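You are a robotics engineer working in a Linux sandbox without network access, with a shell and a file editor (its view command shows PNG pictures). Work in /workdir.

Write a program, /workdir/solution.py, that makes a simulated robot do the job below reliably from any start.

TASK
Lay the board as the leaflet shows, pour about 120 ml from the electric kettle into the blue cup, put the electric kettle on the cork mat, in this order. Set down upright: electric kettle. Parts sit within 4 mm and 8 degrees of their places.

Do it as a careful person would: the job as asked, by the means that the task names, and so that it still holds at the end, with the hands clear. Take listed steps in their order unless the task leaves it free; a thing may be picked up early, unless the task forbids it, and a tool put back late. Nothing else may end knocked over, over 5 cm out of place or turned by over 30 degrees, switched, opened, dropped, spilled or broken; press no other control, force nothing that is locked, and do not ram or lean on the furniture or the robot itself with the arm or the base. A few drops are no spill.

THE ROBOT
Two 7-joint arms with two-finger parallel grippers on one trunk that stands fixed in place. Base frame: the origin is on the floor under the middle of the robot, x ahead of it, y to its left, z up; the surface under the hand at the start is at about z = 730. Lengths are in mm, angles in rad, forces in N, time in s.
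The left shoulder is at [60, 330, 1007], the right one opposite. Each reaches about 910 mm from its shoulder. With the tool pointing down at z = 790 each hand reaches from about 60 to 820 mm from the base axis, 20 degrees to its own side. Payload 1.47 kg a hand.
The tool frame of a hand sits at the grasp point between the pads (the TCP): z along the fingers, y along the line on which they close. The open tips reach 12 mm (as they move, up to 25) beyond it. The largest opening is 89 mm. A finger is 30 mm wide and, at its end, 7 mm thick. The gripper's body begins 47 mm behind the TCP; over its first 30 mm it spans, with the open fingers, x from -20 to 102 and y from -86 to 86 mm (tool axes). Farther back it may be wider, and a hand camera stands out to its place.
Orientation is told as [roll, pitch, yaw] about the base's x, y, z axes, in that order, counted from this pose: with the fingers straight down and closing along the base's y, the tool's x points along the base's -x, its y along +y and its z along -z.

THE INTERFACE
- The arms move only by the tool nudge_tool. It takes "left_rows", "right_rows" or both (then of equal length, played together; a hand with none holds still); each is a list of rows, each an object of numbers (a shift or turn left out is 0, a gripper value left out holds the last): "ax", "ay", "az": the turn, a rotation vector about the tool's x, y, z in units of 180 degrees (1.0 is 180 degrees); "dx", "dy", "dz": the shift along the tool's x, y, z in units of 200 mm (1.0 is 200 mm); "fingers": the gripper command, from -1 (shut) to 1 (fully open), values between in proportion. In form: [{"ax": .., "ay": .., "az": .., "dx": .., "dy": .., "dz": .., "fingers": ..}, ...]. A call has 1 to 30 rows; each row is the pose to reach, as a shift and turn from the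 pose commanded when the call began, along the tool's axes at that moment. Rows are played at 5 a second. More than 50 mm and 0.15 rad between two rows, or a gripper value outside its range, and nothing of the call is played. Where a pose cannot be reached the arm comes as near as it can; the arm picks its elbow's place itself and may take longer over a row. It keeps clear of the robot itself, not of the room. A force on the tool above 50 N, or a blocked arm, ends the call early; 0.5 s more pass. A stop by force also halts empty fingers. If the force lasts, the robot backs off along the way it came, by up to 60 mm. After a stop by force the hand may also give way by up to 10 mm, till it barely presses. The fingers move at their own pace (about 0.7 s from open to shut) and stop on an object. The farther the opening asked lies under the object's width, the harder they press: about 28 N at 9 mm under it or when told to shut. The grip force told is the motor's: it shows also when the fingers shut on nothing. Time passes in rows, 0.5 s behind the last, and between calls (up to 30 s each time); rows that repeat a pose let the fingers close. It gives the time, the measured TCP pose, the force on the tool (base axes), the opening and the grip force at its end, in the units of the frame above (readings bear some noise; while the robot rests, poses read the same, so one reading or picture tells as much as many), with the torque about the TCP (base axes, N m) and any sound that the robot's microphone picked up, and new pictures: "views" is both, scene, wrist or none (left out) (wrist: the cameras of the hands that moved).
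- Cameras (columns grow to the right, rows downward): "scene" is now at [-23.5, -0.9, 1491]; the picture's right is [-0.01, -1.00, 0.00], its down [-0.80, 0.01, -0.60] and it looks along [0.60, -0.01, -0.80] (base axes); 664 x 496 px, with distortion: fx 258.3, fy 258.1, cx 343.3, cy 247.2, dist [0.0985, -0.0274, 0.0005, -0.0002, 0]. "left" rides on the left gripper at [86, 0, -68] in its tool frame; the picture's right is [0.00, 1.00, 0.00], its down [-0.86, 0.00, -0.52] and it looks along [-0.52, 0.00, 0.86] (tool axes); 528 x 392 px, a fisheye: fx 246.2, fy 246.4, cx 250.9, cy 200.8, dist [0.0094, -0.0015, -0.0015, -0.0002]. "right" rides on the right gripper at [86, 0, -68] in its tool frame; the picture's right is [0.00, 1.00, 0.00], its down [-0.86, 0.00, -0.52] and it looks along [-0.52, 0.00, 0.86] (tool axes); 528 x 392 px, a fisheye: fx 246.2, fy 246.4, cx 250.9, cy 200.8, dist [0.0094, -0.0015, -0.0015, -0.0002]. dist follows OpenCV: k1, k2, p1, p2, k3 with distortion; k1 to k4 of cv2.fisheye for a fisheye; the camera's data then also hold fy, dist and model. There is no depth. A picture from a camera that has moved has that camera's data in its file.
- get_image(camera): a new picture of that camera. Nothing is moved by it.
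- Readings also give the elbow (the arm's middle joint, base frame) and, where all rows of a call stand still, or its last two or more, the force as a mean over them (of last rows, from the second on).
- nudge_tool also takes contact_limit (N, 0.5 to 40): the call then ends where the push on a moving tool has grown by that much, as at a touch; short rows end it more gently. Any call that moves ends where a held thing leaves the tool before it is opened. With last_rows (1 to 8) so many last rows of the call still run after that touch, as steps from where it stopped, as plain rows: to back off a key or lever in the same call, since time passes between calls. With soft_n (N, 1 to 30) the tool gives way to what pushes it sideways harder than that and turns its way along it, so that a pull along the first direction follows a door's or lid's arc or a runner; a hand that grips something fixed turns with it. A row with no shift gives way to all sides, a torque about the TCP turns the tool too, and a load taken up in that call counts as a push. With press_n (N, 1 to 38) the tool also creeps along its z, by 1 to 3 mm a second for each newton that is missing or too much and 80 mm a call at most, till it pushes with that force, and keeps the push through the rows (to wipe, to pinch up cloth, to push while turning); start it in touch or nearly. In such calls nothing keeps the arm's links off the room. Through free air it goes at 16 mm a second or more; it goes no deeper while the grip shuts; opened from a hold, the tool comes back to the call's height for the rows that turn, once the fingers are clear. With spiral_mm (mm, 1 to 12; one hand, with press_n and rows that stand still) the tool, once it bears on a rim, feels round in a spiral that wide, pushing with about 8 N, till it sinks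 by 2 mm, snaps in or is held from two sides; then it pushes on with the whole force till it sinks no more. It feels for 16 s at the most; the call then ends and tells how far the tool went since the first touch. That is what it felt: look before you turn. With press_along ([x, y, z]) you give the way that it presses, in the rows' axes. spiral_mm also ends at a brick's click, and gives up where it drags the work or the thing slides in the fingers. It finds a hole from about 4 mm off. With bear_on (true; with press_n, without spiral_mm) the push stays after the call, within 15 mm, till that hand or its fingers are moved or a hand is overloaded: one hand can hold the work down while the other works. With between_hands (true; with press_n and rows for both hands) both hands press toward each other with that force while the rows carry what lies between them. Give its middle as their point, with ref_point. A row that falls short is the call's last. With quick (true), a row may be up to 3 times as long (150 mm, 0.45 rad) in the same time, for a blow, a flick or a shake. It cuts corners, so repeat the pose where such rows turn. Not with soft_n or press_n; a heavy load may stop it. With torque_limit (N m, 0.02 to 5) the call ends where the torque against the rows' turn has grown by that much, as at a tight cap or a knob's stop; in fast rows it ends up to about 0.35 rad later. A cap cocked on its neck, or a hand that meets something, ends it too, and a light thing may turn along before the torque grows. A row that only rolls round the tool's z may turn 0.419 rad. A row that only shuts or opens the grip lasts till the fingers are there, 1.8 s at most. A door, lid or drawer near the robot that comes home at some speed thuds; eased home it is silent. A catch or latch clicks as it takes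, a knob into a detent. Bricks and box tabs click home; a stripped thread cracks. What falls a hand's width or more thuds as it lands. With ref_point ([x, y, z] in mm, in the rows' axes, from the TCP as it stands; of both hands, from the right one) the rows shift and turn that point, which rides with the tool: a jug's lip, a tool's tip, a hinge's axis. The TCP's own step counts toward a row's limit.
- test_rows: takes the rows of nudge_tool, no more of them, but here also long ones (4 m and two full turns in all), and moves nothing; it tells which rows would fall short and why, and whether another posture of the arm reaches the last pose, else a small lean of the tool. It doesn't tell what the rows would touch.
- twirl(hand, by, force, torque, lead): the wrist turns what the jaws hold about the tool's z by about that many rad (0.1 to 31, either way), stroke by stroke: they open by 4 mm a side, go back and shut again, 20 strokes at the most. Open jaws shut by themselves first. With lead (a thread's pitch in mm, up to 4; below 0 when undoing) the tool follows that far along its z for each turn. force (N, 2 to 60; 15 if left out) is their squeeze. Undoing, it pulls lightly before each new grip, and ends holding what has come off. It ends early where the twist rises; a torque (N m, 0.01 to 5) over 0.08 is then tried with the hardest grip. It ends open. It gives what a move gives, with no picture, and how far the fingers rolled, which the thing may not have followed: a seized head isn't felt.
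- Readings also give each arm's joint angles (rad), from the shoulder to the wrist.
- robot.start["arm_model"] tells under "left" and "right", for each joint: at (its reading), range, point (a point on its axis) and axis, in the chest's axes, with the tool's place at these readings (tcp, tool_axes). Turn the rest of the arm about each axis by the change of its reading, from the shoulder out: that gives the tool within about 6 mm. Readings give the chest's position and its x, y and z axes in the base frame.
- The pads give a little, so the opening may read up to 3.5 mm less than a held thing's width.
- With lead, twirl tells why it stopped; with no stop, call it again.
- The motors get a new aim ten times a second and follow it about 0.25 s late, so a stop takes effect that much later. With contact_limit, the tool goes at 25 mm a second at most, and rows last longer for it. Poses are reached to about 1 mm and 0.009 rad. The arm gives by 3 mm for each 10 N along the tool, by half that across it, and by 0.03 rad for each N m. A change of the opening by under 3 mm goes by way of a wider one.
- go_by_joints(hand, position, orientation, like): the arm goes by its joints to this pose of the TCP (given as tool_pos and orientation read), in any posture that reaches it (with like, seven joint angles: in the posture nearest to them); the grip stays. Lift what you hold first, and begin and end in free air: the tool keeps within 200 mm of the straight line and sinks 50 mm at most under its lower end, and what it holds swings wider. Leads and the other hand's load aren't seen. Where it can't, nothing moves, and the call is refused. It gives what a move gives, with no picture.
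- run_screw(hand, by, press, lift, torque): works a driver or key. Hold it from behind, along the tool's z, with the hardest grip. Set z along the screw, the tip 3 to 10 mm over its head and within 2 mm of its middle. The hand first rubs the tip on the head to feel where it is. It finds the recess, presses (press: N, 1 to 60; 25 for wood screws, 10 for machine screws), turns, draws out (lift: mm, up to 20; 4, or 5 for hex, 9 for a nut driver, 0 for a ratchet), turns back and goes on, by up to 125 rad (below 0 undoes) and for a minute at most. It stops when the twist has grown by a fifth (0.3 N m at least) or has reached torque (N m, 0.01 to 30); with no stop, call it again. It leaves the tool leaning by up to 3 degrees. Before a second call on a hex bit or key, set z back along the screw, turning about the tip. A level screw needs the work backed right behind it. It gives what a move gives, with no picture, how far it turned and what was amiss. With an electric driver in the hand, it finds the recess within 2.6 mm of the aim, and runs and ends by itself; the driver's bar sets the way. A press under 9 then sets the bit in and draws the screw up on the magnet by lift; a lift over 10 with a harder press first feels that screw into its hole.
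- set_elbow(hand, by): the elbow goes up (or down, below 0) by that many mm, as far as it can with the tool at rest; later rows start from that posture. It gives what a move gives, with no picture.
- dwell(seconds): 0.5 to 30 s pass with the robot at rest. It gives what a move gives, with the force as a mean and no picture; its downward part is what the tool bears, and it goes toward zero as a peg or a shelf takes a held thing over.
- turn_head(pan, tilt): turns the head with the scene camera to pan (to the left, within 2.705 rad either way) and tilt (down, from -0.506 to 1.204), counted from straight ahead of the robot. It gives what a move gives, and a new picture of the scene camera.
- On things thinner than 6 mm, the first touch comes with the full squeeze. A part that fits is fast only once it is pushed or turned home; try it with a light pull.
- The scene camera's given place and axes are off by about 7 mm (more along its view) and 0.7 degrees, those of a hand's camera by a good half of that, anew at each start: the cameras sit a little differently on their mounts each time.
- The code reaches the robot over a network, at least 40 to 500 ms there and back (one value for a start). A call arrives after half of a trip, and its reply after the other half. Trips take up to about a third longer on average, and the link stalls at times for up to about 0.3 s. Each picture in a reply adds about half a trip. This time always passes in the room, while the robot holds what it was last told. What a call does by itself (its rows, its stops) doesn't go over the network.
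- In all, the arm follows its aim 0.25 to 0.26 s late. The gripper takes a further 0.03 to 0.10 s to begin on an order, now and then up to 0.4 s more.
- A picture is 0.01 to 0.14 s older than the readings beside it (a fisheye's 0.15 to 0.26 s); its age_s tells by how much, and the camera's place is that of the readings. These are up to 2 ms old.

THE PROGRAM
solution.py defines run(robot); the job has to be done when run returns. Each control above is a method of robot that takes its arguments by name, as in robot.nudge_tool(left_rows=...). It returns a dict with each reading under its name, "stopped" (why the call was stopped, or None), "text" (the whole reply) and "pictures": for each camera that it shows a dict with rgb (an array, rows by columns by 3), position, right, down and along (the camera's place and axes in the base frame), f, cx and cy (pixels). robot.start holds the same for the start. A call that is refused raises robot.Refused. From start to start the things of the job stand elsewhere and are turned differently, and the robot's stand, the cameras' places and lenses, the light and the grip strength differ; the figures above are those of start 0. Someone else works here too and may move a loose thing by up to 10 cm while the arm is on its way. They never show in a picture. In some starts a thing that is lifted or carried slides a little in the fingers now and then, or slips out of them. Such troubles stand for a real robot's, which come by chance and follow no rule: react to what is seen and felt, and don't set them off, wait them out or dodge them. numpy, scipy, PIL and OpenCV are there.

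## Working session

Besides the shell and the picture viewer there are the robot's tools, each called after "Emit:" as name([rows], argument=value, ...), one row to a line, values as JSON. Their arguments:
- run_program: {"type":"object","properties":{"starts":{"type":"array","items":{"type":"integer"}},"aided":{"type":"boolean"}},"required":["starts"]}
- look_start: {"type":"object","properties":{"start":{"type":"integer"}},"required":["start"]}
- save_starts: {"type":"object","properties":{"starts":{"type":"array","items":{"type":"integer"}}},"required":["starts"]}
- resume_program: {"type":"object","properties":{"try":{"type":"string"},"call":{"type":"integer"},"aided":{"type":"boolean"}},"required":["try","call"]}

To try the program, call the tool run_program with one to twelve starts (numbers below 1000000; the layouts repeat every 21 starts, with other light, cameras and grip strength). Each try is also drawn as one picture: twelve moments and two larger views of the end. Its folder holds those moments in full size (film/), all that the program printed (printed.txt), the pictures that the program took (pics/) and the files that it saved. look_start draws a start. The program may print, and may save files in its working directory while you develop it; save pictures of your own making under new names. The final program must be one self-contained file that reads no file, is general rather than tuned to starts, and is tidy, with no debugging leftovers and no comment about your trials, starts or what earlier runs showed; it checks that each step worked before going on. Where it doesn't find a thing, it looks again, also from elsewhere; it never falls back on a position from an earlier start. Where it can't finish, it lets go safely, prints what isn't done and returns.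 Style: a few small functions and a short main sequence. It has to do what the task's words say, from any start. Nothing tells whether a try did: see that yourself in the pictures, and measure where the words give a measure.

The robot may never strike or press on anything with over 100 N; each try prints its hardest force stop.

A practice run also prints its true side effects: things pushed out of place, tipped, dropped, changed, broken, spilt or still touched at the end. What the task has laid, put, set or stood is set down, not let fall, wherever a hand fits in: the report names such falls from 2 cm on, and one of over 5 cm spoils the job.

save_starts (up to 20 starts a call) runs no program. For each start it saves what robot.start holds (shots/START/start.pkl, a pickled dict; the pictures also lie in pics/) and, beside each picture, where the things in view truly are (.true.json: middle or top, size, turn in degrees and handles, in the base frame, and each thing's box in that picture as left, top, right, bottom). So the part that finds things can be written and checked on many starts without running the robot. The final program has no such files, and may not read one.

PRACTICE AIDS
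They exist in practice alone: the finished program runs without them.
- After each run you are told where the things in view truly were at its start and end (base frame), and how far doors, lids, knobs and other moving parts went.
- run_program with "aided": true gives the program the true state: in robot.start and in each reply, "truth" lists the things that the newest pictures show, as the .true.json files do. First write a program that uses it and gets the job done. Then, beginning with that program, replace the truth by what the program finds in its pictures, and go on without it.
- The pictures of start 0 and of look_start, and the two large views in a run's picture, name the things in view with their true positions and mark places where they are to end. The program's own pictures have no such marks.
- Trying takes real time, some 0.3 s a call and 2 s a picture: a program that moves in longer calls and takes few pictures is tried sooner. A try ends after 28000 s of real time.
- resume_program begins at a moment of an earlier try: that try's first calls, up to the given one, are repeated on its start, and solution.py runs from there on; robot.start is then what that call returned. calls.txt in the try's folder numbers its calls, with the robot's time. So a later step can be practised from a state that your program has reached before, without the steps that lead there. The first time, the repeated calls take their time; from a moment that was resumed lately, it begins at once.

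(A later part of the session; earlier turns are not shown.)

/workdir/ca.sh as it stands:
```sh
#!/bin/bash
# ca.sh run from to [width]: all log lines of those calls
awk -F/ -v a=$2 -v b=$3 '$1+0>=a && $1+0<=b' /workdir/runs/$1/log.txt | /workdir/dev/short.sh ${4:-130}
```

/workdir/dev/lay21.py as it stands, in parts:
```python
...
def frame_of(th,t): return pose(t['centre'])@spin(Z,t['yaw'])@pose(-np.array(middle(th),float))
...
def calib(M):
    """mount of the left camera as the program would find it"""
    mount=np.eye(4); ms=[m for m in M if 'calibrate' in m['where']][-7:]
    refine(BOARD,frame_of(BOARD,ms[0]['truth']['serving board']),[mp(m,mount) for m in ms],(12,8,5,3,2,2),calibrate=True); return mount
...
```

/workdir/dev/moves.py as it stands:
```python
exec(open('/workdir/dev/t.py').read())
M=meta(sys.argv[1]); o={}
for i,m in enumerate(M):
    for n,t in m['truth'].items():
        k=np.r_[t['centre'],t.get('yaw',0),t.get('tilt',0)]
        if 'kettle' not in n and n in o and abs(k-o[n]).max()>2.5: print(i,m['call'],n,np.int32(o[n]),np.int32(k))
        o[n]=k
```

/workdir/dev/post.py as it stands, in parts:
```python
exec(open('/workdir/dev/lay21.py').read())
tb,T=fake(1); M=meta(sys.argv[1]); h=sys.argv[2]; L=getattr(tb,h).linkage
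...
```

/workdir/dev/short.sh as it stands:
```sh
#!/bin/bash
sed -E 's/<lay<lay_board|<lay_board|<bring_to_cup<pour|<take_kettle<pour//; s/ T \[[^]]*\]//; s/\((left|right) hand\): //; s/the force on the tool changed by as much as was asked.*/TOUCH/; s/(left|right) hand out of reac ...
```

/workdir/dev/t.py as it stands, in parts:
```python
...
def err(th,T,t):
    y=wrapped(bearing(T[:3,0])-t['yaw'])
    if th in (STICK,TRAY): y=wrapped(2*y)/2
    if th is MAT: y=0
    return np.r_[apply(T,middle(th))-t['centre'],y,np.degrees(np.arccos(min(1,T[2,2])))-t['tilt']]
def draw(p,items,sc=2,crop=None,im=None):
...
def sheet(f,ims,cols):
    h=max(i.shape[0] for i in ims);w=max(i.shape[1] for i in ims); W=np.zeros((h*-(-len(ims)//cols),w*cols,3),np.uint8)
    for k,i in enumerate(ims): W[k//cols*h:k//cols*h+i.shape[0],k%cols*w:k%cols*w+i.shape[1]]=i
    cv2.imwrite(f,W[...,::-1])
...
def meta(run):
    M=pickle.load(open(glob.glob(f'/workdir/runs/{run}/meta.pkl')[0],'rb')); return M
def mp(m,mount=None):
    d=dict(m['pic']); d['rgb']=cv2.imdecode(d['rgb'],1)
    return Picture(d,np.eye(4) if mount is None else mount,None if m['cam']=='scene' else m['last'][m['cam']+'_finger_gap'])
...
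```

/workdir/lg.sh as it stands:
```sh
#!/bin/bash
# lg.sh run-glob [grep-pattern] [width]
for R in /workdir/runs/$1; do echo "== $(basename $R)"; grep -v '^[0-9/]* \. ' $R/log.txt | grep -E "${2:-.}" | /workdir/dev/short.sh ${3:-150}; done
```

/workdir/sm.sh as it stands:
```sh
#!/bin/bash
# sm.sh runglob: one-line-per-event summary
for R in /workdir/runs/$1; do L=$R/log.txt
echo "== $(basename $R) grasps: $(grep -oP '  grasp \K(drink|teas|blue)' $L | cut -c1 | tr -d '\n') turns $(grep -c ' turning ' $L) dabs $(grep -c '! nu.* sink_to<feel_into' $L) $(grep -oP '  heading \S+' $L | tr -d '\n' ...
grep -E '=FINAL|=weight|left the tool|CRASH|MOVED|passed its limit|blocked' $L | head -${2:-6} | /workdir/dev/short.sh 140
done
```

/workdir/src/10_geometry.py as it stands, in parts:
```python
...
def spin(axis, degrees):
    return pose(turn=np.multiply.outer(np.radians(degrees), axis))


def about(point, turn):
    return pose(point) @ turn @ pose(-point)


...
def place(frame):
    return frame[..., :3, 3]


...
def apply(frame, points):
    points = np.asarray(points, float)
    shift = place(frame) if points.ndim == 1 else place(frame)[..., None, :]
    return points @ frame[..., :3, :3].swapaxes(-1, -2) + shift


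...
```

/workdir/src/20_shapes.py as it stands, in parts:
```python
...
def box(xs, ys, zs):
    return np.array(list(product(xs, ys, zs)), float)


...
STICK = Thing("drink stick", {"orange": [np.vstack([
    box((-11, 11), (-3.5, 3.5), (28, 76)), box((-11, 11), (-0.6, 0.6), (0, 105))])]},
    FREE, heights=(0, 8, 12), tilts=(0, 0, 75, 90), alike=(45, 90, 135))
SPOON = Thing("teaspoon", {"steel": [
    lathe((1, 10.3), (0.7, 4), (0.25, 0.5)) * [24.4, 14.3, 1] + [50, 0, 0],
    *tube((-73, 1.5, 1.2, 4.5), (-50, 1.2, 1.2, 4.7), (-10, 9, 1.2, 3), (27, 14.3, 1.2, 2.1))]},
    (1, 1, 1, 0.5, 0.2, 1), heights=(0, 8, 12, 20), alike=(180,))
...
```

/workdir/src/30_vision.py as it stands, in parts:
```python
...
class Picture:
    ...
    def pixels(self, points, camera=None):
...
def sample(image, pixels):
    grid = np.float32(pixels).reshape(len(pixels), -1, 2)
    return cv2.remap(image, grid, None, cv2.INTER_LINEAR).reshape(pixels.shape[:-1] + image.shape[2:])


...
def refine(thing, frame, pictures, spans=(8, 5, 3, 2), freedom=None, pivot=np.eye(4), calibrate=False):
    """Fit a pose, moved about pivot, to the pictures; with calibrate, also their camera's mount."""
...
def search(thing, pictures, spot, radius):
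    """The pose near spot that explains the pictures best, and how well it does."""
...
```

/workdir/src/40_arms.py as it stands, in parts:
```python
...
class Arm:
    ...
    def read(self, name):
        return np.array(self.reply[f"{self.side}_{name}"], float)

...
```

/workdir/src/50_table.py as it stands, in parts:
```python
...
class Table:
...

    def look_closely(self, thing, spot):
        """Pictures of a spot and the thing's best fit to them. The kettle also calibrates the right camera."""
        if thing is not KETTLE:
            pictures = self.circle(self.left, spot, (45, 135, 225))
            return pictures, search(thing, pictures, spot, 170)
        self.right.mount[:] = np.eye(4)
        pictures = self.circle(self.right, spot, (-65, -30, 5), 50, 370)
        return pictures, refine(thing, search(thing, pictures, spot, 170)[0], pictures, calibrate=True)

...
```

Emit:
run_program(starts=[63,65,69,70,73,77,80,81,75], aided=true)

```text
start 63: the program ran to its end; ended at 1120 s after 814 calls; force stops 0; side effects: none; picture: runs/024_start63/film.png
truly, at the start (base frame, mm): serving board middle [466.0, -33.0, 750.0], turned 116.0 degrees; drink stick middle [402.0, 264.0, 790.0], turned -101.0 degrees; long teaspoon middle [434.0, 171.0, 757.0], turned -11.0 degrees; blue cup middle [560.0, 329.0, 774.0], turned 48.0 degrees; electric kettle middle [729.0, -495.0, 831.0], turned -6.0 degrees; cork mat middle [467.0, -287.0, 734.0], turned 84.0 degrees; crockery board middle [451.0, 254.0, 748.0], turned -101.0 degrees
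truly, at the end (base frame, mm): serving board middle [466.0, -33.0, 750.0], turned 117.0 degrees; drink stick middle [426.0, -91.0, 794.0], turned -64.0 degrees; long teaspoon middle [434.0, 29.0, 749.0], turned -153.0 degrees; blue cup middle [497.0, -38.0, 778.0], turned 117.0 degrees; electric kettle middle [490.0, -313.0, 839.0], turned -44.0 degrees; cork mat middle [467.0, -286.0, 734.0], turned 84.0 degrees; kettle switch middle [531.0, -353.0, 937.0], turned to 0.0 degrees (shut 0.0, open 14.0); kettle lid middle [464.0, -289.0, 932.0], turned to -0.0 degrees (shut 0.0, open 82.0)
truly, parts that move: kettle lid turns from 0 (shut) to 82 (open) degrees: -0 at the start, -0 to -0 on the way, -0 at the end; kettle switch turns from 0 (shut) to 14 (open) degrees: -0 at the start, -0 to -0 on the way, 0 at the end

start 65: the program ran to its end; ended at 950 s after 693 calls; force stops 0; side effects: none; picture: runs/024_start65/film.png
truly, at the start (base frame, mm): serving board middle [354.0, -79.0, 750.0], turned 144.0 degrees; drink stick middle [337.0, 193.0, 790.0], turned -83.0 degrees; long teaspoon middle [398.0, 114.0, 757.0], turned 7.0 degrees; blue cup middle [476.0, 299.0, 774.0], turned -124.0 degrees; electric kettle middle [684.0, -465.0, 831.0], turned -50.0 degrees; cork mat middle [349.0, -404.0, 734.0], turned 67.0 degrees; crockery board middle [387.0, 199.0, 748.0], turned -83.0 degrees
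truly, at the end (base frame, mm): serving board middle [354.0, -79.0, 750.0], turned 144.0 degrees; drink stick middle [345.0, -149.0, 794.0], turned 144.0 degrees; long teaspoon middle [297.0, -37.0, 749.0], turned -126.0 degrees; blue cup middle [384.0, -69.0, 778.0], turned 144.0 degrees; electric kettle middle [373.0, -430.0, 839.0], turned -43.0 degrees; cork mat middle [349.0, -403.0, 734.0], turned 67.0 degrees; kettle switch middle [415.0, -468.0, 937.0], turned to 0.0 degrees (shut 0.0, open 14.0); kettle lid middle [348.0, -406.0, 932.0], turned to -0.0 degrees (shut 0.0, open 82.0)
truly, parts that move: kettle lid turns from 0 (shut) to 82 (open) degrees: -0 at the start, -0 to -0 on the way, -0 at the end; kettle switch turns from 0 (shut) to 14 (open) degrees: -0 at the start, -0 to -0 on the way, 0 at the end

start 69: the program ran to its end; ended at 1076 s after 582 calls; force stops 0; side effects: none; picture: runs/024_start69/film.png
truly, at the start (base frame, mm): serving board middle [411.0, 57.0, 750.0], turned -177.0 degrees; drink stick middle [327.0, 371.0, 790.0], turned -90.0 degrees; long teaspoon middle [378.0, 286.0, 757.0], turned 0.0 degrees; blue cup middle [485.0, 459.0, 772.0], turned -93.0 degrees; electric kettle middle [765.0, -399.0, 831.0], turned 70.0 degrees; cork mat middle [457.0, -323.0, 734.0], turned 53.0 degrees; crockery board middle [377.0, 371.0, 748.0], turned -90.0 degrees
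truly, at the end (base frame, mm): serving board middle [411.0, 57.0, 750.0], turned -177.0 degrees; drink stick middle [451.0, -3.0, 794.0], turned -177.0 degrees; long teaspoon middle [343.0, 50.0, 749.0], turned -87.0 degrees; blue cup middle [430.0, 83.0, 778.0], turned -177.0 degrees; electric kettle middle [765.0, -399.0, 831.0], turned 70.0 degrees; cork mat middle [457.0, -323.0, 734.0], turned 53.0 degrees; crockery board middle [377.0, 371.0, 748.0], turned -90.0 degrees
Stopped, as the teaspoon does not sit in its place. Not done: lay the board, pour the water, put the kettle on the mat, check the result.

start 70: the program ran to its end; ended at 1043 s after 683 calls; force stops 0; side effects: none; picture: runs/024_start70/film.png
truly, at the start (base frame, mm): serving board middle [395.0, 11.0, 750.0], turned 122.0 degrees; drink stick middle [311.0, 285.0, 790.0], turned -85.0 degrees; long teaspoon middle [369.0, 205.0, 757.0], turned 5.0 degrees; blue cup middle [314.0, 394.0, 774.0], turned 20.0 degrees; electric kettle middle [601.0, -349.0, 831.0], turned -85.0 degrees; cork mat middle [312.0, -258.0, 734.0], turned -17.0 degrees; crockery board middle [361.0, 290.0, 748.0], turned -85.0 degrees; kettle lid middle [598.0, -314.0, 924.0], turned to -0.0 degrees (shut 0.0, open 82.0); cup middle [614.0, -117.0, 767.0], turned -86.0 degrees; saucer middle [613.0, -100.0, 741.0], turned -90.0 degrees; silver sachet middle [587.0, 48.0, 733.0]; kettle switch middle [606.0, -405.0, 929.0], turned to -0.0 degrees (shut 0.0, open 14.0)
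truly, at the end (base frame, mm): serving board middle [395.0, 11.0, 750.0], turned 122.0 degrees; drink stick middle [362.0, -52.0, 794.0], turned 122.0 degrees; long teaspoon middle [358.0, 69.0, 749.0], turned -148.0 degrees; blue cup middle [427.0, 7.0, 778.0], turned 122.0 degrees; electric kettle middle [339.0, -285.0, 839.0], turned -44.0 degrees; cork mat middle [312.0, -257.0, 734.0], turned -17.0 degrees; kettle switch middle [379.0, -324.0, 937.0], turned to 0.0 degrees (shut 0.0, open 14.0); kettle lid middle [314.0, -260.0, 932.0], turned to -0.0 degrees (shut 0.0, open 82.0)
truly, parts that move: kettle lid turns from 0 (shut) to 82 (open) degrees: -0 at the start, -0 to -0 on the way, -0 at the end; kettle switch turns from 0 (shut) to 14 (open) degrees: -0 at the start, -0 to -0 on the way, 0 at the end

start 73: the program ran to its end; ended at 878 s after 667 calls; force stops 0; side effects: none; picture: runs/024_start73/film.png
truly, at the start (base frame, mm): serving board middle [450.0, -29.0, 750.0], turned -89.0 degrees; drink stick middle [378.0, 267.0, 790.0], turned -93.0 degrees; long teaspoon middle [422.0, 179.0, 757.0], turned -3.0 degrees; blue cup middle [533.0, 274.0, 773.0], turned -155.0 degrees; electric kettle middle [693.0, -431.0, 831.0], turned -87.0 degrees; cork mat middle [387.0, -272.0, 734.0], turned -157.0 degrees; crockery board middle [428.0, 264.0, 748.0], turned -93.0 degrees
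truly, at the end (base frame, mm): serving board middle [450.0, -28.0, 750.0], turned -88.0 degrees; drink stick middle [511.0, 9.0, 794.0], turned -87.0 degrees; long teaspoon middle [453.0, -99.0, 749.0], turned 3.0 degrees; blue cup middle [425.0, -8.0, 778.0], turned -83.0 degrees; electric kettle middle [411.0, -302.0, 839.0], turned -43.0 degrees; cork mat middle [387.0, -272.0, 734.0], turned -157.0 degrees; kettle switch middle [452.0, -341.0, 937.0], turned to 0.0 degrees (shut 0.0, open 14.0); kettle lid middle [386.0, -278.0, 932.0], turned to -0.0 degrees (shut 0.0, open 82.0)
truly, parts that move: kettle switch turns from 0 (shut) to 14 (open) degrees: -0 at the start, -0 to -0 on the way, 0 at the end; kettle lid turns from 0 (shut) to 82 (open) degrees: -0 at the start, -0 to -0 on the way, -0 at the end

start 77: the program ran to its end; ended at 1148 s after 739 calls; force stops 0; side effects: none; picture: runs/024_start77/film.png
truly, at the start (base frame, mm): serving board middle [435.0, -82.0, 750.0], turned 69.0 degrees; drink stick middle [405.0, 222.0, 790.0], turned -90.0 degrees; long teaspoon middle [455.0, 137.0, 757.0], turned 0.0 degrees; blue cup middle [534.0, 287.0, 774.0], turned -59.0 degrees; electric kettle middle [796.0, -433.0, 831.0], turned -39.0 degrees; cork mat middle [470.0, -364.0, 734.0], turned -164.0 degrees; crockery board middle [455.0, 222.0, 748.0], turned -90.0 degrees; cup middle [664.0, -167.0, 767.0], turned -86.0 degrees; saucer middle [663.0, -150.0, 741.0], turned -90.0 degrees; silver sachet middle [621.0, 19.0, 734.0]; kettle lid middle [769.0, -411.0, 924.0], turned to -0.0 degrees (shut 0.0, open 82.0); serving leaflet middle [781.0, 208.0, 864.0], turned -95.0 degrees
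truly, at the end (base frame, mm): serving board middle [434.0, -82.0, 750.0], turned 69.0 degrees; drink stick middle [364.0, -91.0, 794.0], turned 69.0 degrees; long teaspoon middle [459.0, -16.0, 749.0], turned 159.0 degrees; blue cup middle [451.0, -111.0, 778.0], turned 68.0 degrees; electric kettle middle [497.0, -387.0, 839.0], turned -45.0 degrees; cork mat middle [470.0, -363.0, 734.0], turned -164.0 degrees; kettle lid middle [472.0, -362.0, 932.0], turned to -0.0 degrees (shut 0.0, open 82.0); kettle switch middle [537.0, -427.0, 937.0], turned to 0.0 degrees (shut 0.0, open 14.0)
truly, parts that move: kettle lid turns from 0 (shut) to 82 (open) degrees: -0 at the start, -0 to -0 on the way, -0 at the end; kettle switch turns from 0 (shut) to 14 (open) degrees: -0 at the start, -0 to -0 on the way, 0 at the end

start 80: the program ran to its end; ended at 1138 s after 709 calls; force stops 0; side effects: none; picture: runs/024_start80/film.png
truly, at the start (base frame, mm): serving board middle [399.0, -24.0, 750.0], turned 30.0 degrees; drink stick middle [368.0, 290.0, 790.0], turned -86.0 degrees; long teaspoon middle [424.0, 209.0, 757.0], turned 4.0 degrees; blue cup middle [427.0, 422.0, 773.0], turned -35.0 degrees; electric kettle middle [793.0, -455.0, 831.0], turned 13.0 degrees; cork mat middle [510.0, -318.0, 734.0], turned 23.0 degrees; crockery board middle [418.0, 294.0, 748.0], turned -86.0 degrees
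truly, at the end (base frame, mm): serving board middle [400.0, -24.0, 750.0], turned 30.0 degrees; drink stick middle [339.0, 12.0, 794.0], turned 30.0 degrees; long teaspoon middle [461.0, 9.0, 749.0], turned 120.0 degrees; blue cup middle [394.0, -57.0, 778.0], turned 29.0 degrees; electric kettle middle [536.0, -341.0, 839.0], turned -44.0 degrees; cork mat middle [510.0, -318.0, 734.0], turned 23.0 degrees; kettle lid middle [511.0, -317.0, 932.0], turned to -0.0 degrees (shut 0.0, open 82.0); kettle switch middle [576.0, -381.0, 937.0], turned to 0.0 degrees (shut 0.0, open 14.0)
truly, parts that move: kettle lid turns from 0 (shut) to 82 (open) degrees: -0 at the start, -0 to -0 on the way, -0 at the end; kettle switch turns from 0 (shut) to 14 (open) degrees: -0 at the start, -0 to -0 on the way, 0 at the end

start 81: the program ran to its end; ended at 1114 s after 741 calls; force stops 0; side effects: none; picture: runs/024_start81/film.png
truly, at the start (base frame, mm): serving board middle [416.0, 68.0, 750.0], turned -170.0 degrees; drink stick middle [382.0, 381.0, 790.0], turned -115.0 degrees; long teaspoon middle [390.0, 282.0, 757.0], turned -25.0 degrees; blue cup middle [544.0, 348.0, 772.0], turned -156.0 degrees; electric kettle middle [807.0, -301.0, 831.0], turned 42.0 degrees; cork mat middle [497.0, -259.0, 734.0], turned 101.0 degrees; cup middle [664.0, -67.0, 767.0], turned -86.0 degrees; kettle lid middle [781.0, -324.0, 924.0], turned to -0.0 degrees (shut 0.0, open 82.0); saucer middle [663.0, -50.0, 741.0], turned -90.0 degrees; kettle switch middle [849.0, -263.0, 929.0], turned to -0.0 degrees (shut 0.0, open 14.0)
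truly, at the end (base frame, mm): serving board middle [416.0, 68.0, 750.0], turned -170.0 degrees; drink stick middle [461.0, 14.0, 794.0], turned -170.0 degrees; long teaspoon middle [349.0, 55.0, 749.0], turned -80.0 degrees; blue cup middle [432.0, 97.0, 778.0], turned -170.0 degrees; electric kettle middle [524.0, -283.0, 839.0], turned -45.0 degrees; cork mat middle [497.0, -259.0, 734.0], turned 101.0 degrees; kettle switch middle [564.0, -323.0, 937.0], turned to 0.0 degrees (shut 0.0, open 14.0); kettle lid middle [499.0, -258.0, 932.0], turned to -0.0 degrees (shut 0.0, open 82.0); crockery board middle [427.0, 359.0, 748.0], turned -115.0 degrees
truly, parts that move: kettle lid turns from 0 (shut) to 82 (open) degrees: -0 at the start, -0 to -0 on the way, -0 at the end; kettle switch turns from 0 (shut) to 14 (open) degrees: -0 at the start, -0 to -0 on the way, 0 at the end

start 75: the program ran to its end; ended at 1297 s after 755 calls; force stops 0; side effects: none; picture: runs/024_start75/film.png
truly, at the start (base frame, mm): serving board middle [448.0, 51.0, 750.0], turned -176.0 degrees; drink stick middle [319.0, 335.0, 790.0], turned -86.0 degrees; long teaspoon middle [374.0, 253.0, 757.0], turned 4.0 degrees; blue cup middle [421.0, 421.0, 774.0], turned 79.0 degrees; electric kettle middle [697.0, -329.0, 831.0], turned 73.0 degrees; cork mat middle [420.0, -311.0, 734.0], turned -79.0 degrees; kettle switch middle [713.0, -275.0, 929.0], turned to -0.0 degrees (shut 0.0, open 14.0); crockery board middle [369.0, 338.0, 748.0], turned -86.0 degrees
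truly, at the end (base frame, mm): serving board middle [449.0, 51.0, 750.0], turned -176.0 degrees; drink stick middle [487.0, -8.0, 794.0], turned -176.0 degrees; long teaspoon middle [379.0, 47.0, 749.0], turned -84.0 degrees; blue cup middle [468.0, 77.0, 778.0], turned -175.0 degrees; electric kettle middle [448.0, -335.0, 839.0], turned -46.0 degrees; cork mat middle [419.0, -310.0, 734.0], turned -79.0 degrees; kettle switch middle [488.0, -376.0, 937.0], turned to 0.0 degrees (shut 0.0, open 14.0); kettle lid middle [424.0, -310.0, 932.0], turned to -0.0 degrees (shut 0.0, open 82.0); crockery board middle [369.0, 337.0, 748.0], turned -86.0 degrees
truly, parts that move: kettle switch turns from 0 (shut) to 14 (open) degrees: -0 at the start, -0 to -0 on the way, 0 at the end; kettle lid turns from 0 (shut) to 82 (open) degrees: -0 at the start, -0 to -0 on the way, -0 at the end
```

```bash
cd /workdir && ./sm.sh '024_*' 5 | cut -c1-150; ./lg.sh 024_start69 'seated\? tea|inhand tea' 110 | head -30
```

```text
== 024_start63 grasps: dddtbb turns 1 dabs 0   heading -60 =water [127, 128, 129] 
43/73 ! nu l [425.7 -86.6 897.4] F [-0.7 -0.6 0.4] g 0.0 21.6 carry<set_in_place row 27 the held thing left the tool; the commanded pose is 
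783/618 =weight 885.9 g +- 2.6
814/1120 =FINAL [0.6 -1.3 0.5 1. -180.] [0.2 0.4 0.3 -0. -5.] [0.4 -1.5 0. 0. 0.] kettle [-3.3 -1.6 7.5] 0
== 024_start65 grasps: dtb turns 0 dabs 0   heading -10 =water [127, 128, 129] 
656/396 =weight 895.8 g +- 2.5
693/950 =FINAL [0.9 -0.7 0.5 0. 0.] [0.4 -0.9 0.3 -0. 0.] [0.9 -1.5 0. 0. 0.] kettle [-2.7 -2.1 7.5] 0
== 024_start69 grasps: dtbbtttttttttt turns 0 dabs 0   Stopped, as the teaspoon does not sit in its place. Not done: lay the board, pour the water, pu
582/1076 =FINAL [-1.8 -0.1 0.5 0. 0.] [-1.9 3.3 0.3 0. -5.] [-0.3 0. 0. 0. 0.] kettle [295.5 -110.3 -0.5] 0
== 024_start70 grasps: dtb turns 0 dabs 0   heading -60 =water [127, 121, 122] 
652/446 =weight 898.0 g +- 2.5
683/1043 =FINAL [-1. 0.5 0.5 0. 0.] [-0.1 1.4 0.3 -0. -5.] [-0.2 0.3 0. 0. 0.] kettle [0.7 -2.6 7.5] 0
== 024_start73 grasps: dtb turns 0 dabs 0   heading -50 =water [131, 132, 132] 
636/394 =weight 894.3 g +- 2.5
667/878 =FINAL [-0.3 0.1 0.5 -1. 0.] [-0.6 1. 0.3 -1. 0.] [-0.7 -0.9 0. -5. 0.] kettle [-2.7 -5.1 7.5] 0
== 024_start75 grasps: dtbb turns 1 dabs 0   heading -50 =water [143, 141, 137] 
724/642 =weight 882.1 g +- 2.3
755/1296 =FINAL [1.2 -0.4 0.5 0. 0.] [0.2 -0.9 0.3 -2. 0.] [-0.8 0.3 0. -1. 0.] kettle [3.6 1.3 7.5] 0
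== 024_start77 grasps: dtbb turns 1 dabs 0   heading -50 =water [124, 123, 121] 
708/575 =weight 905.9 g +- 2.6
739/1148 =FINAL [-0.4 -1.5 0.5 0. 0.] [0.1 -0.6 0.3 -0. -5.] [-0.8 1.4 0. 1. 0.] kettle [1.2 1.8 7.5] 0
== 024_start80 grasps: dtb turns 1 dabs 0   heading -10 =water [125, 122, 120] 
678/533 =weight 897.4 g +- 2.6
709/1137 =FINAL [-0.3 0.2 0.5 0. 0.] [-0.4 2. 0.3 0. 0.] [1.2 1.3 0. 1. 0.] kettle [-0.3 2.4 7.5] 0
== 024_start81 grasps: dtb turns 2 dabs 0   heading -40 =water [122, 123, 125] 
710/554 =weight 898.5 g +- 2.5
741/1114 =FINAL [0.2 -1. 0.5 0. 0.] [-1.9 0.8 0.3 -0. 0.] [-0.6 -0.9 0. 0. 0.] kettle [1.2 1.8 7.5] 0
== 024_start69
62/114 seated? teaspoon [-12.6 -8.9 -2.6] [15.5 29.9] q0.46
86/166 inhand teaspoon [0.3 0. -0.2 0.3 -1.7]
101/198 seated? teaspoon [0.6 -0.8 1.8] [1.2 4.] q0.72
140/274 seated? teaspoon [0.7 -1.3 2.1] [1.7 3.2] q0.69
177/346 seated? teaspoon [0.3 -1.4 1.5] [1.5 9.9] q0.65
200/385 inhand teaspoon [0.3 1.7 0.7 1. -1.5]
216/418 seated? teaspoon [-0.7 -2.9 2.2] [3.1 5.4] q0.66
239/458 inhand teaspoon [-0.5 2.5 1.3 -0.8 -11.]
255/486 seated? teaspoon [1.7 -3.5 1.7] [3.9 3.3] q0.64
280/528 inhand teaspoon [-0.5 1.8 0.9 0.2 -3.8]
296/560 seated? teaspoon [0.8 -2.5 2.3] [2.8 2.] q0.65
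320/603 inhand teaspoon [-0.4 1.9 -0.2 -0.6 -5.7]
335/631 seated? teaspoon [0.8 -2.7 2.1] [3. 1.1] q0.64
359/672 inhand teaspoon [-0.4 2.2 -0.4 -0.8 -4.8]
376/702 seated? teaspoon [0.8 -2.7 2.7] [3.1 1.] q0.65
407/758 inhand teaspoon [-0.8 1.5 0.7 -0.7 -4.7]
423/786 seated? teaspoon [0.7 -3.3 2.7] [3.5 2.1] q0.66
447/827 inhand teaspoon [-0. 2.4 -0.9 -0.8 -5.5]
462/855 seated? teaspoon [0.2 -2.5 1.9] [2.6 3.4] q0.67
485/895 inhand teaspoon [-0.4 3.2 0. 0.2 -0.9]
501/927 seated? teaspoon [-0.4 -3.6 2.2] [3.7 3.8] q0.66
524/965 inhand teaspoon [-0.8 2.5 0.7 -0.4 -3.6]
540/998 seated? teaspoon [-0.2 -2.5 3.] [2.7 5.4] q0.63
563/1038 inhand teaspoon [-0.3 2.3 -1.1 0.2 -2.9]
579/1071 seated? teaspoon [1.6 -2.8 2.4] [3.4 2.9] q0.67
```

```bash
cd /workdir; for r in 024_start63 024_start69 024_start75 024_start77 024_start73; do ./lg.sh $r 'seated\? blue|inhand blue|blue cup.*seize|grasp blue' 100 | grep -v q0.0 | head -12; done; python3 dev/moves.py 024_start63 | grep drink | cut -c1-100
```

```text
== 024_start63
172/301 grasp blue cup 60 0.3096035042184412 0.49999999999999994 [0. 0. -1.]
177/315 refine blue cup pic 49 q 0.81 [-0.8 -1.4 0.7 1. 1.3] seize
179/318 refine blue cup pic 50 q 0.62 [-1.2 -0.7 1. 1.8 0.3] seize
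179/318 settle blue cup pic 50 q 0.69 [-1.3 -0.6 0. 0.8 0.] seize
187/332 inhand blue cup [1.4 1.6 3.6 2.8 -4.9]
201/355 seated? blue cup [-1.8 -0.9 3.2] [2.4 8.9] q0.72
209/370 grasp blue cup 56 0.34701669732116885 0.49999999999999994 [-0. 0. -1.]
214/383 refine blue cup pic 59 q 0.86 [-0.5 -0.9 1.1 0.3 -0.9] seize
216/386 refine blue cup pic 60 q 0.83 [-0.4 -0.7 1. 0.7 -0.1] seize
216/386 settle blue cup pic 60 q 0.89 [-0.7 -0.8 1. 0.3 -0.2] seize
226/400 inhand blue cup [-0.5 -1.6 -0.1 0. 0.2]
== 024_start69
109/215 grasp blue cup 76 0.052114989863838154 0.5000000000000001 [-0. -0. -1.]
114/230 refine blue cup pic 31 q 0.62 [-0.2 0.6 0.2 0.5 -0.5] seize
116/233 refine blue cup pic 32 q 0.69 [-0.3 0.5 0.1 -0.7 -0.1] seize
116/233 settle blue cup pic 32 q 0.70 [-0.4 0.5 0.1 -0.4 -0.2] seize
125/250 inhand blue cup [0.8 -2.6 1.1 3.2 -2.7]
140/274 seated? blue cup [-1.1 2.5 0.8] [2.8 3.8] q0.92
148/290 grasp blue cup 76 0.038706540969263854 0.49999999999999994 [0. 0. -1.]
153/303 refine blue cup pic 41 q 0.81 [0.6 -0.3 1.5 1.5 1.2] seize
155/306 refine blue cup pic 42 q 0.74 [0.5 -0.2 0.8 1.3 0.6] seize
155/306 settle blue cup pic 42 q 0.83 [0.1 0.1 0. 0.5 0.] seize
163/318 inhand blue cup [-0.1 -0.8 0.8 0.1 0.1]
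== 024_start75
111/231 grasp blue cup 76 0.9146389469373171 0.7071067811865475 [0. 0. -1.]
116/246 refine blue cup pic 31 q 0.77 [-0.7 -0.2 -0.3 -0.3 0.9] seize
118/250 refine blue cup pic 32 q 0.67 [-0. -0.8 0.4 -0.3 0.7] seize
118/250 settle blue cup pic 32 q 0.71 [-0. -0.1 0. -0.6 0.] seize
126/268 inhand blue cup [-1.4 2.2 4.6 -2.3 -2.6]
141/300 seated? blue cup [2.1 -1.6 0.9] [2.7 1.7] q0.90
149/318 grasp blue cup 62 0.08459539630877226 0.49999999999999994 [0. 0. -1.]
154/332 refine blue cup pic 41 q 0.77 [0.8 -0.5 0.7 -0.5 0.9] seize
156/335 refine blue cup pic 42 q 0.73 [0.7 -0.8 0.8 1. 1.] seize
156/335 settle blue cup pic 42 q 0.80 [0.3 -0.2 0. -0.7 0.] seize
166/352 inhand blue cup [-0.7 -0.1 -0.7 -0.3 0.2]
== 024_start77
113/218 grasp blue cup 74 0.11324044673811123 1.0 [0. -0. -1.]
118/232 refine blue cup pic 31 q 0.69 [-1.1 1.2 0.4 -0.4 1.7] seize
120/235 refine blue cup pic 32 q 0.59 [-1.1 0.9 0.8 -0.5 1.2] seize
120/235 settle blue cup pic 32 q 0.65 [-0.6 0.8 0. -0. 0.] seize
129/257 inhand blue cup [1.7 -1.4 2.8 -3.2 -1.6]
145/284 seated? blue cup [-2.2 1.3 0.8] [2.6 2.8] q0.78
153/300 grasp blue cup 56 0.8794027195143262 0.49999999999999994 [-0. 0. -1.]
158/312 refine blue cup pic 41 q 0.77 [-1.2 -0.1 -0.1 -0.1 1.2] seize
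160/315 refine blue cup pic 42 q 0.78 [-0.8 0.2 1. -0.2 0.4] seize
160/315 settle blue cup pic 42 q 0.81 [-1. 0. 0. 0.1 0.] seize
169/329 inhand blue cup [0.2 0. 0.4 0.8 0.3]
== 024_start73
107/189 grasp blue cup 60 0.03892772139673075 0.49999999999999994 [0. -0. -1.]
112/200 refine blue cup pic 31 q 0.67 [-1.2 0.6 -1.6 1.9 -1.2] seize
114/202 refine blue cup pic 32 q 0.59 [-0.8 1.1 1.4 0.5 -1.3] seize
114/202 settle blue cup pic 32 q 0.64 [-0.4 -1.6 0.2 2.6 1.] seize
122/216 inhand blue cup [-0.4 -0.6 2. -2. -1.9]
138/242 seated? blue cup [-1.8 0.6 1.1] [2. 4.9] q0.67
664/872 seated? blue cup [-1.5 0.9 0.8] [1.7 5.2] q0.76
13 48 drink stick [ 402  264  790 -101    0] [421 -30 794 142   0]
22 77 drink stick [421 -30 794 142   0] [449  11 751 174  83]
31 105 drink stick [449  11 751 174  83] [426 -93 840 -64 179]
32 118 drink stick [426 -93 840 -64 179] [426 -91 794 -64 180]
```

```bash
cd /workdir && cat > /tmp/a.py <<'E'
exec(open('dev/lay21.py').read())
log=print
M=meta('024_start63'); mount=calib(M); ims=[]
for i,m in enumerate(M[:33]): print(i,m['call'],m['where'].split('<')[2:4],end='; ')
def face(T,p):
    side=np.sign(apply(inv(T),place(p.camera))[1])
    g=box(np.arange(-13,13.1,.33)*-side,(3*side,),np.arange(108,-3,-.33)).reshape(80,-1,3).swapaxes(0,1)
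    return np.uint8(255*(sample(p.rgb,p.pixels(apply(T,g)))/255)**.7)
F=[i for i,m in enumerate(M[:33]) if 'look_closely' in m['where']]
for k in range(0,len(F),3):
    idx=F[k:k+3]; P=[mp(M[i],mount) for i in idx]
    T,q=search(STICK,P,np.array(M[idx[0]]['truth']['drink stick']['centre']),100); print('\n',idx,q,T[:3,2])
    for p in P+[mp(M[idx[-1]+j],mount) for j in (1,2)]: ims.append(face(T,p))
sheet('/tmp/o.png',ims,15)
E
python3 /tmp/a.py; ./lg.sh 024_start63 'drink|seize' 130 | sed -n 8,24p
```

```text
0 3 []; 1 6 ['circle', 'circle_board']; 2 8 ['circle', 'circle_board']; 3 10 ['circle', 'circle_board']; 4 12 ['circle', 'circle_board']; 5 16 ['circle', 'calibrate']; 6 18 ['circle', 'calibrate']; 7 20 ['circle', 'calibrate']; 8 24 ['circle', 'look_closely']; 9 26 ['circle', 'look_closely']; 10 28 ['circle', 'look_closely']; 11 33 ['seize', 'lay']; 12 35 ['seize', 'lay']; 13 48 ['circle', 'circle_board']; 14 50 ['circle', 'circle_board']; 15 52 ['circle', 'circle_board']; 16 54 ['circle', 'circle_board']; 17 56 ['circle', 'look_closely']; 18 58 ['circle', 'look_closely']; 19 60 ['circle', 'look_closely']; 20 64 ['seize', 'lay']; 21 66 ['seize', 'lay']; 22 77 ['circle', 'circle_board']; 23 79 ['circle', 'circle_board']; 24 81 ['circle', 'circle_board']; 25 83 ['circle', 'circle_board']; 26 86 ['circle', 'look_closely']; 27 88 ['circle', 'look_closely']; 28 90 ['circle', 'look_closely']; 29 94 ['seize', 'lay']; 30 96 ['seize', 'lay']; 31 105 ['set_in_place', 'lay']; 32 118 ['circle', 'circle_board']; 
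 [8, 9, 10] 0.7411189815360638 [0. 0. 1.]

 [17, 18, 19] 0.8830806579026911 [0. 0. 1.]

 [26, 27, 28] 0.9625308669606844 [0.12 0.99 0.12]
54/93 seated? drink stick [-0.1 -2. -15.3] [6.5 12.5] q0.16
60/105 search drink stick pic 19 q 0.88 [-0.9 -0.4 0.5 0.4 0.] look_closely<find
60/105 grasp drink stick 8 0.07016678727340732 3.21960585228617 [0. 0. -1.]
64/111 refine drink stick pic 20 q 0.80 [-0.1 -1.7 2.4 0.7 0.4] seize
66/114 refine drink stick pic 21 q 0.82 [-1.9 -0.6 -2.6 3.1 1.8] seize
66/114 settle drink stick pic 21 q 0.86 [-1. -0.6 0.5 0.3 0.] seize
83/142 refine drink stick pic 25 q 0.20 [-20.4 -107.1 56.2 -58.6 -74.8] first_misplaced
83/142 seated? drink stick [3.1 -3.7 12.7] [7. 8.2] q0.20
90/156 search drink stick pic 28 q 0.96 [-0.5 -0.1 1.3 -1.7 13.9] look_closely<find
90/156 grasp drink stick 24 6.29805825316898 6.234790603038023 [-0. -1. -0.2]
94/163 refine drink stick pic 29 q 0.98 [-0.8 -2.1 2.2 -0.6 12.] seize
96/166 refine drink stick pic 30 q 0.93 [-0.7 -2.5 2.4 -0.9 12.3] seize
96/166 settle drink stick pic 30 q 0.95 [-0.4 -0.4 1.1 -0.3 13.5] seize
105/183 inhand drink stick [-1. -0.1 0. 0.3 -178.8]
124/217 refine drink stick pic 35 q 0.76 [0.2 -0.4 1.4 -0.2 -179.5] first_misplaced
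124/217 seated? drink stick [0. 1. 0.9] [1.1 1.1] q0.76
137/240 refine teaspoon pic 39 q 0.85 [-1.6 -0.6 -1.2 -0. 2.3] seize
```

View /tmp/o.png

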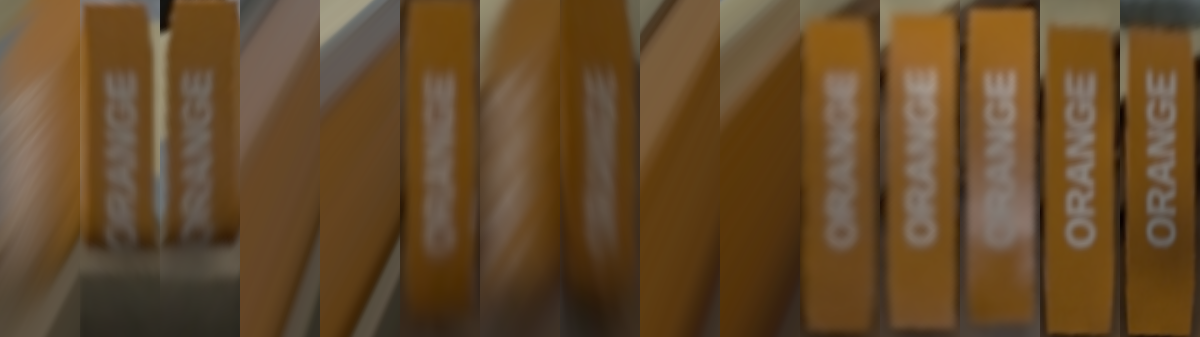

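```bash
cd /workdir && ./ca.sh 024_start63 67 76 120; cat > /tmp/a.py <<'E'
exec(open('dev/lay21.py').read())
log=print
def top_end_up(frame, pictures):
    word = cv2.putText(np.zeros((120, 520), np.uint8), "ORANGE", (10, 100), cv2.FONT_HERSHEY_SIMPLEX, 4, 255, 16)
    left, top, width, height = cv2.boundingRect(word)
    word = cv2.resize(np.float32(word[top:top + height, left:left + width]), (120, 21), interpolation=cv2.INTER_AREA)
    word=cv2.GaussianBlur(word,(0,0),1)
    def legibility(frame):
        face = apply(frame, box(np.arange(-9, 9, 0.5), (-3,), np.arange(15, 90, 0.5))).reshape(36, -1, 3)
        return max([cv2.matchTemplate(sample(p.rgb[..., 2], p.pixels(face)), word, cv2.TM_CCOEFF_NORMED).max() for p in pictures if apply(inv(frame),place(p.camera))[1]<0]+[0])
    return np.array([legibility(frame @ about(Z * 52.5, spin(axis, 180))) for axis in (X * 0, Z, X, Y)])
for run in ('024_start63','019_start5','024_start65','024_start70','024_start73','023_start34'):
    M=meta(run); mount=calib(M)
    F=[i for i,m in enumerate(M[:33]) if 'find' in m['where']]
    for k in range(0,len(F)-2,3):
        idx=F[k:k+3]; P=[mp(M[i],mount) for i in idx]; t=M[idx[0]]['truth']['drink stick']
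        if k and t['tilt']<20: continue
        T,q=search(STICK,P,np.array(t['centre']),100); print(run,idx,t['tilt'],'%.2f'%q,T[:3,2],top_end_up(T,P))
E
python3 /tmp/a.py; python3 -c "import cv2; print(cv2.__version__)"
```

```text
67/115 . nu l [420. -30.8 856.7] F [0. -0.3 0.] g 28.0 0.0 seize
68/117 . nu l [420.5 -31.5 834.9] F [0.6 0.4 0.3] g 28.0 0.1 seize
69/118 . nu l [420.5 -30.3 831.7] F [0.5 0.1 0.3] g 28.0 0.0 move_exactly<seize
70/120 . nu l [420.6 -30.3 832.] F [-0.2 -0.2 0.1] g 7.4 28.1 grip<seize
71/122 . nu l [419.3 -30.8 873.8] F [0.2 0.2 -0.6] g 0.0 21.4 set_in_place
72/123 . nu l [419.3 -30.8 873.7] F [-0.6 -0.6 -0.4] g 28.0 0.0 grip<let_go<set_in_place
73/125 . nu l [420.7 -29.6 949.3] F [-0.2 -0.3 0.1] g 28.0 0.1 let_go<set_in_place
74/129 . go l [464.4 -33.7 949.5] F [0. 0.6 -0.4] g 28.0 0.0 travel<circle<circle_board<first_misplaced
75/130 . nu l [464.5 -33.4 937.2] F [-1.3 -0.3 0.8] g 28.0 0.1 travel<circle<circle_board<first_misplaced<lay
76/131 . nu l [464.5 -33.6 936.9] F [0.3 0. 0.4] g 89.0 0.0 grip<circle<circle_board<first_misplaced
024_start63 [8, 9, 10] 0 0.74 [0. 0. 1.] [0.04 0.37 0.21 0.05]
024_start63 [26, 27, 28] 83 0.96 [-0.12 -0.99 -0.12] [0.   0.14 0.43 0.  ]
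019_start5 [5, 6, 7] 0 0.73 [ 0. -0.  1.] [0.35 0.39 0.17 0.16]
019_start5 [17, 18, 19] 64 0.93 [-0.85  0.28 -0.44] [0.   0.19 0.27 0.  ]
024_start65 [8, 9, 10] 0 0.70 [-0.  0.  1.] [0.29 0.19 0.1  0.18]
024_start70 [8, 9, 10] 0 0.72 [-0. -0.  1.] [0.37 0.27 0.13 0.19]
024_start73 [8, 9, 10] 0 0.73 [0. 0. 1.] [0.29 0.11 0.08 0.19]
023_start34 [8, 9, 10] 0 0.73 [0. 0. 1.] [0.16 0.36 0.21 0.08]
4.12.0
```

```bash
cd /workdir && cat > /tmp/a.py <<'E'
exec(open('dev/lay21.py').read())
log=print
def leg(frame, pictures,L,H,th,bl):
    word = cv2.putText(np.zeros((120, 560), np.uint8), "ORANGE", (10, 100), cv2.FONT_HERSHEY_SIMPLEX, 4, 255, th)
    word = np.float32(word[np.ix_(*[range(i.min(), i.max()) for i in word.nonzero()])])
    word = cv2.resize(word, (L, H), interpolation=cv2.INTER_AREA)
    word=cv2.GaussianBlur(word-word.mean(1,keepdims=True),(0,0),bl)
    def l(frame):
        face = apply(frame, box(np.arange(-9, 9, 0.5), (-3,), np.arange(17, 88, 0.5))).reshape(36, -1, 3)
        return max([cv2.matchTemplate(sample(p.rgb[..., 2], p.pixels(face)), word, cv2.TM_CCOEFF_NORMED).max() for p in pictures if apply(inv(frame),place(p.camera))[1]<0]+[0])
    return max(l(frame),l(frame@spin(Z,180)))
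C=[]
for run in ('024_start63','019_start5','024_start65','024_start70','024_start73','023_start34','023_start22','023_start50'):
    M=meta(run); mount=calib(M)
    F=[i for i,m in enumerate(M[:33]) if 'find' in m['where']]
    for k in range(0,len(F)-2,3):
        idx=F[k:k+3]; P=[mp(M[i],mount) for i in idx]; t=M[idx[0]]['truth']['drink stick']
        if k and t['tilt']<20: continue
        T,q=search(STICK,P,np.array(t['centre']),100)
        if T[2,2]<0: T=T@about(Z*52.5,spin(X,180))
        C.append((T,P))
for L,H,th,bl in product((114,118,122),(21,),(14,22),(.7,1.5)):
    print(L,H,th,bl,np.array([leg(T,P,L,H,th,bl)-leg(T@about(Z*52.5,spin(X,180)),P,L,H,th,bl) for T,P in C]))
E
python3 /tmp/a.py
```

```text
114 21 14 0.7 [0.13 0.3  0.16 0.09 0.08 0.14 0.06 0.11 0.12 0.14]
114 21 14 1.5 [0.14 0.33 0.18 0.09 0.09 0.16 0.06 0.13 0.13 0.15]
114 21 22 0.7 [0.18 0.33 0.21 0.08 0.14 0.2  0.11 0.18 0.18 0.19]
114 21 22 1.5 [0.2  0.34 0.22 0.08 0.15 0.22 0.12 0.2  0.19 0.2 ]
118 21 14 0.7 [0.14 0.28 0.2  0.08 0.1  0.17 0.1  0.13 0.16 0.2 ]
118 21 14 1.5 [0.16 0.31 0.22 0.09 0.11 0.19 0.11 0.15 0.18 0.22]
118 21 22 0.7 [0.21 0.35 0.25 0.09 0.15 0.23 0.15 0.2  0.22 0.26]
118 21 22 1.5 [0.23 0.37 0.25 0.1  0.17 0.25 0.16 0.22 0.23 0.27]
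122 21 14 0.7 [0.21 0.24 0.21 0.09 0.12 0.23 0.15 0.18 0.24 0.23]
122 21 14 1.5 [0.23 0.26 0.23 0.11 0.13 0.25 0.17 0.21 0.26 0.26]
122 21 22 0.7 [0.26 0.32 0.24 0.11 0.18 0.26 0.18 0.24 0.28 0.26]
122 21 22 1.5 [0.28 0.35 0.25 0.12 0.2  0.28 0.2  0.26 0.3  0.28]
```

```bash
cd /workdir && ./lg.sh 024_start69 '(search|settle|refine) teas' 100 | sed -n 14,24p; cat > /tmp/a.py <<'E'
exec(open('dev/lay21.py').read())
log=print
M=meta('024_start69'); mount=calib(M); ims=[]
idx=[i for i,m in enumerate(M) if 288<m['call']<314]
for i in idx[-9:]:
    m=M[i]; p=mp(m,mount); T=frame_of(SPOON,m['truth']['long teaspoon']); T,q=refine(SPOON,T,[p])
    print(i,m['where'].split('<')[2:4],q,err(SPOON,T,m['truth']['long teaspoon']))
    ims.append(draw(p,[(SPOON,T)],2 if 'seize' not in m['where'] else 1,380))
sheet('/tmp/o.png',ims[1:],4)
E
python3 /tmp/a.py
```

```text
216/418 refine teaspoon pic 57 q 0.66 [-0.1 -0.6 2.4 0.6 0.3] first_misplaced
224/434 search teaspoon pic 60 q 0.75 [-0.3 -0.7 0.3 0.2 -5.] look_closely<find
229/442 refine teaspoon pic 61 q 0.87 [-0.3 -0.3 0.5 -0. -3.] seize
231/445 refine teaspoon pic 62 q 0.88 [-0.2 -0.6 1.7 0. -3.6] seize
231/445 settle teaspoon pic 62 q 0.79 [-0.2 -0.5 0.3 0.1 -5.] seize
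255/486 refine teaspoon pic 67 q 0.64 [-0.4 -1.1 1.9 -0.2 -1.7] first_misplaced
263/502 search teaspoon pic 70 q 0.71 [-0.4 -0.6 0.3 -0.1 -5.] look_closely<find
268/510 refine teaspoon pic 71 q 0.67 [-1. -0.2 3.5 -0.1 -1.9] seize
270/514 refine teaspoon pic 72 q 0.67 [-0.6 -0.6 3.8 -0.3 -1.2] seize
270/514 settle teaspoon pic 72 q 0.70 [-0.4 -0.7 0.3 -0.3 -5.] seize
296/560 refine teaspoon pic 77 q 0.65 [0.5 -0.2 2.6 0.1 -3.1] first_misplaced
74 ['circle', 'circle_board'] 0.7979906919929716 [ 0.45  0.06 -0.15  0.45  3.51]
75 ['circle', 'circle_board'] 0.7125641357993884 [ 3.64 -0.3   7.46  0.19 -0.44]
76 ['circle', 'circle_board'] 0.716092268625895 [2.46 0.46 6.38 2.74 0.08]
77 ['circle', 'circle_board'] 0.6361055560893905 [-0.04  0.39  3.67 -2.74  7.74]
78 ['circle', 'look_closely'] 0.8123968174595555 [-1.66 -0.73  3.75 -0.91 -3.39]
79 ['circle', 'look_closely'] 0.7883848326053923 [-0.47 -0.39  1.33  0.74 -3.35]
80 ['circle', 'look_closely'] 0.6268338907135309 [ 2.19  2.08  6.58 -3.92 -0.62]
81 ['seize', 'lay'] 0.8777811633605589 [ 0.59 -0.15  1.28 -0.03  1.85]
82 ['seize', 'lay'] 0.876052879892728 [ 0.69  0.17  1.48 -0.21 -3.32]
```

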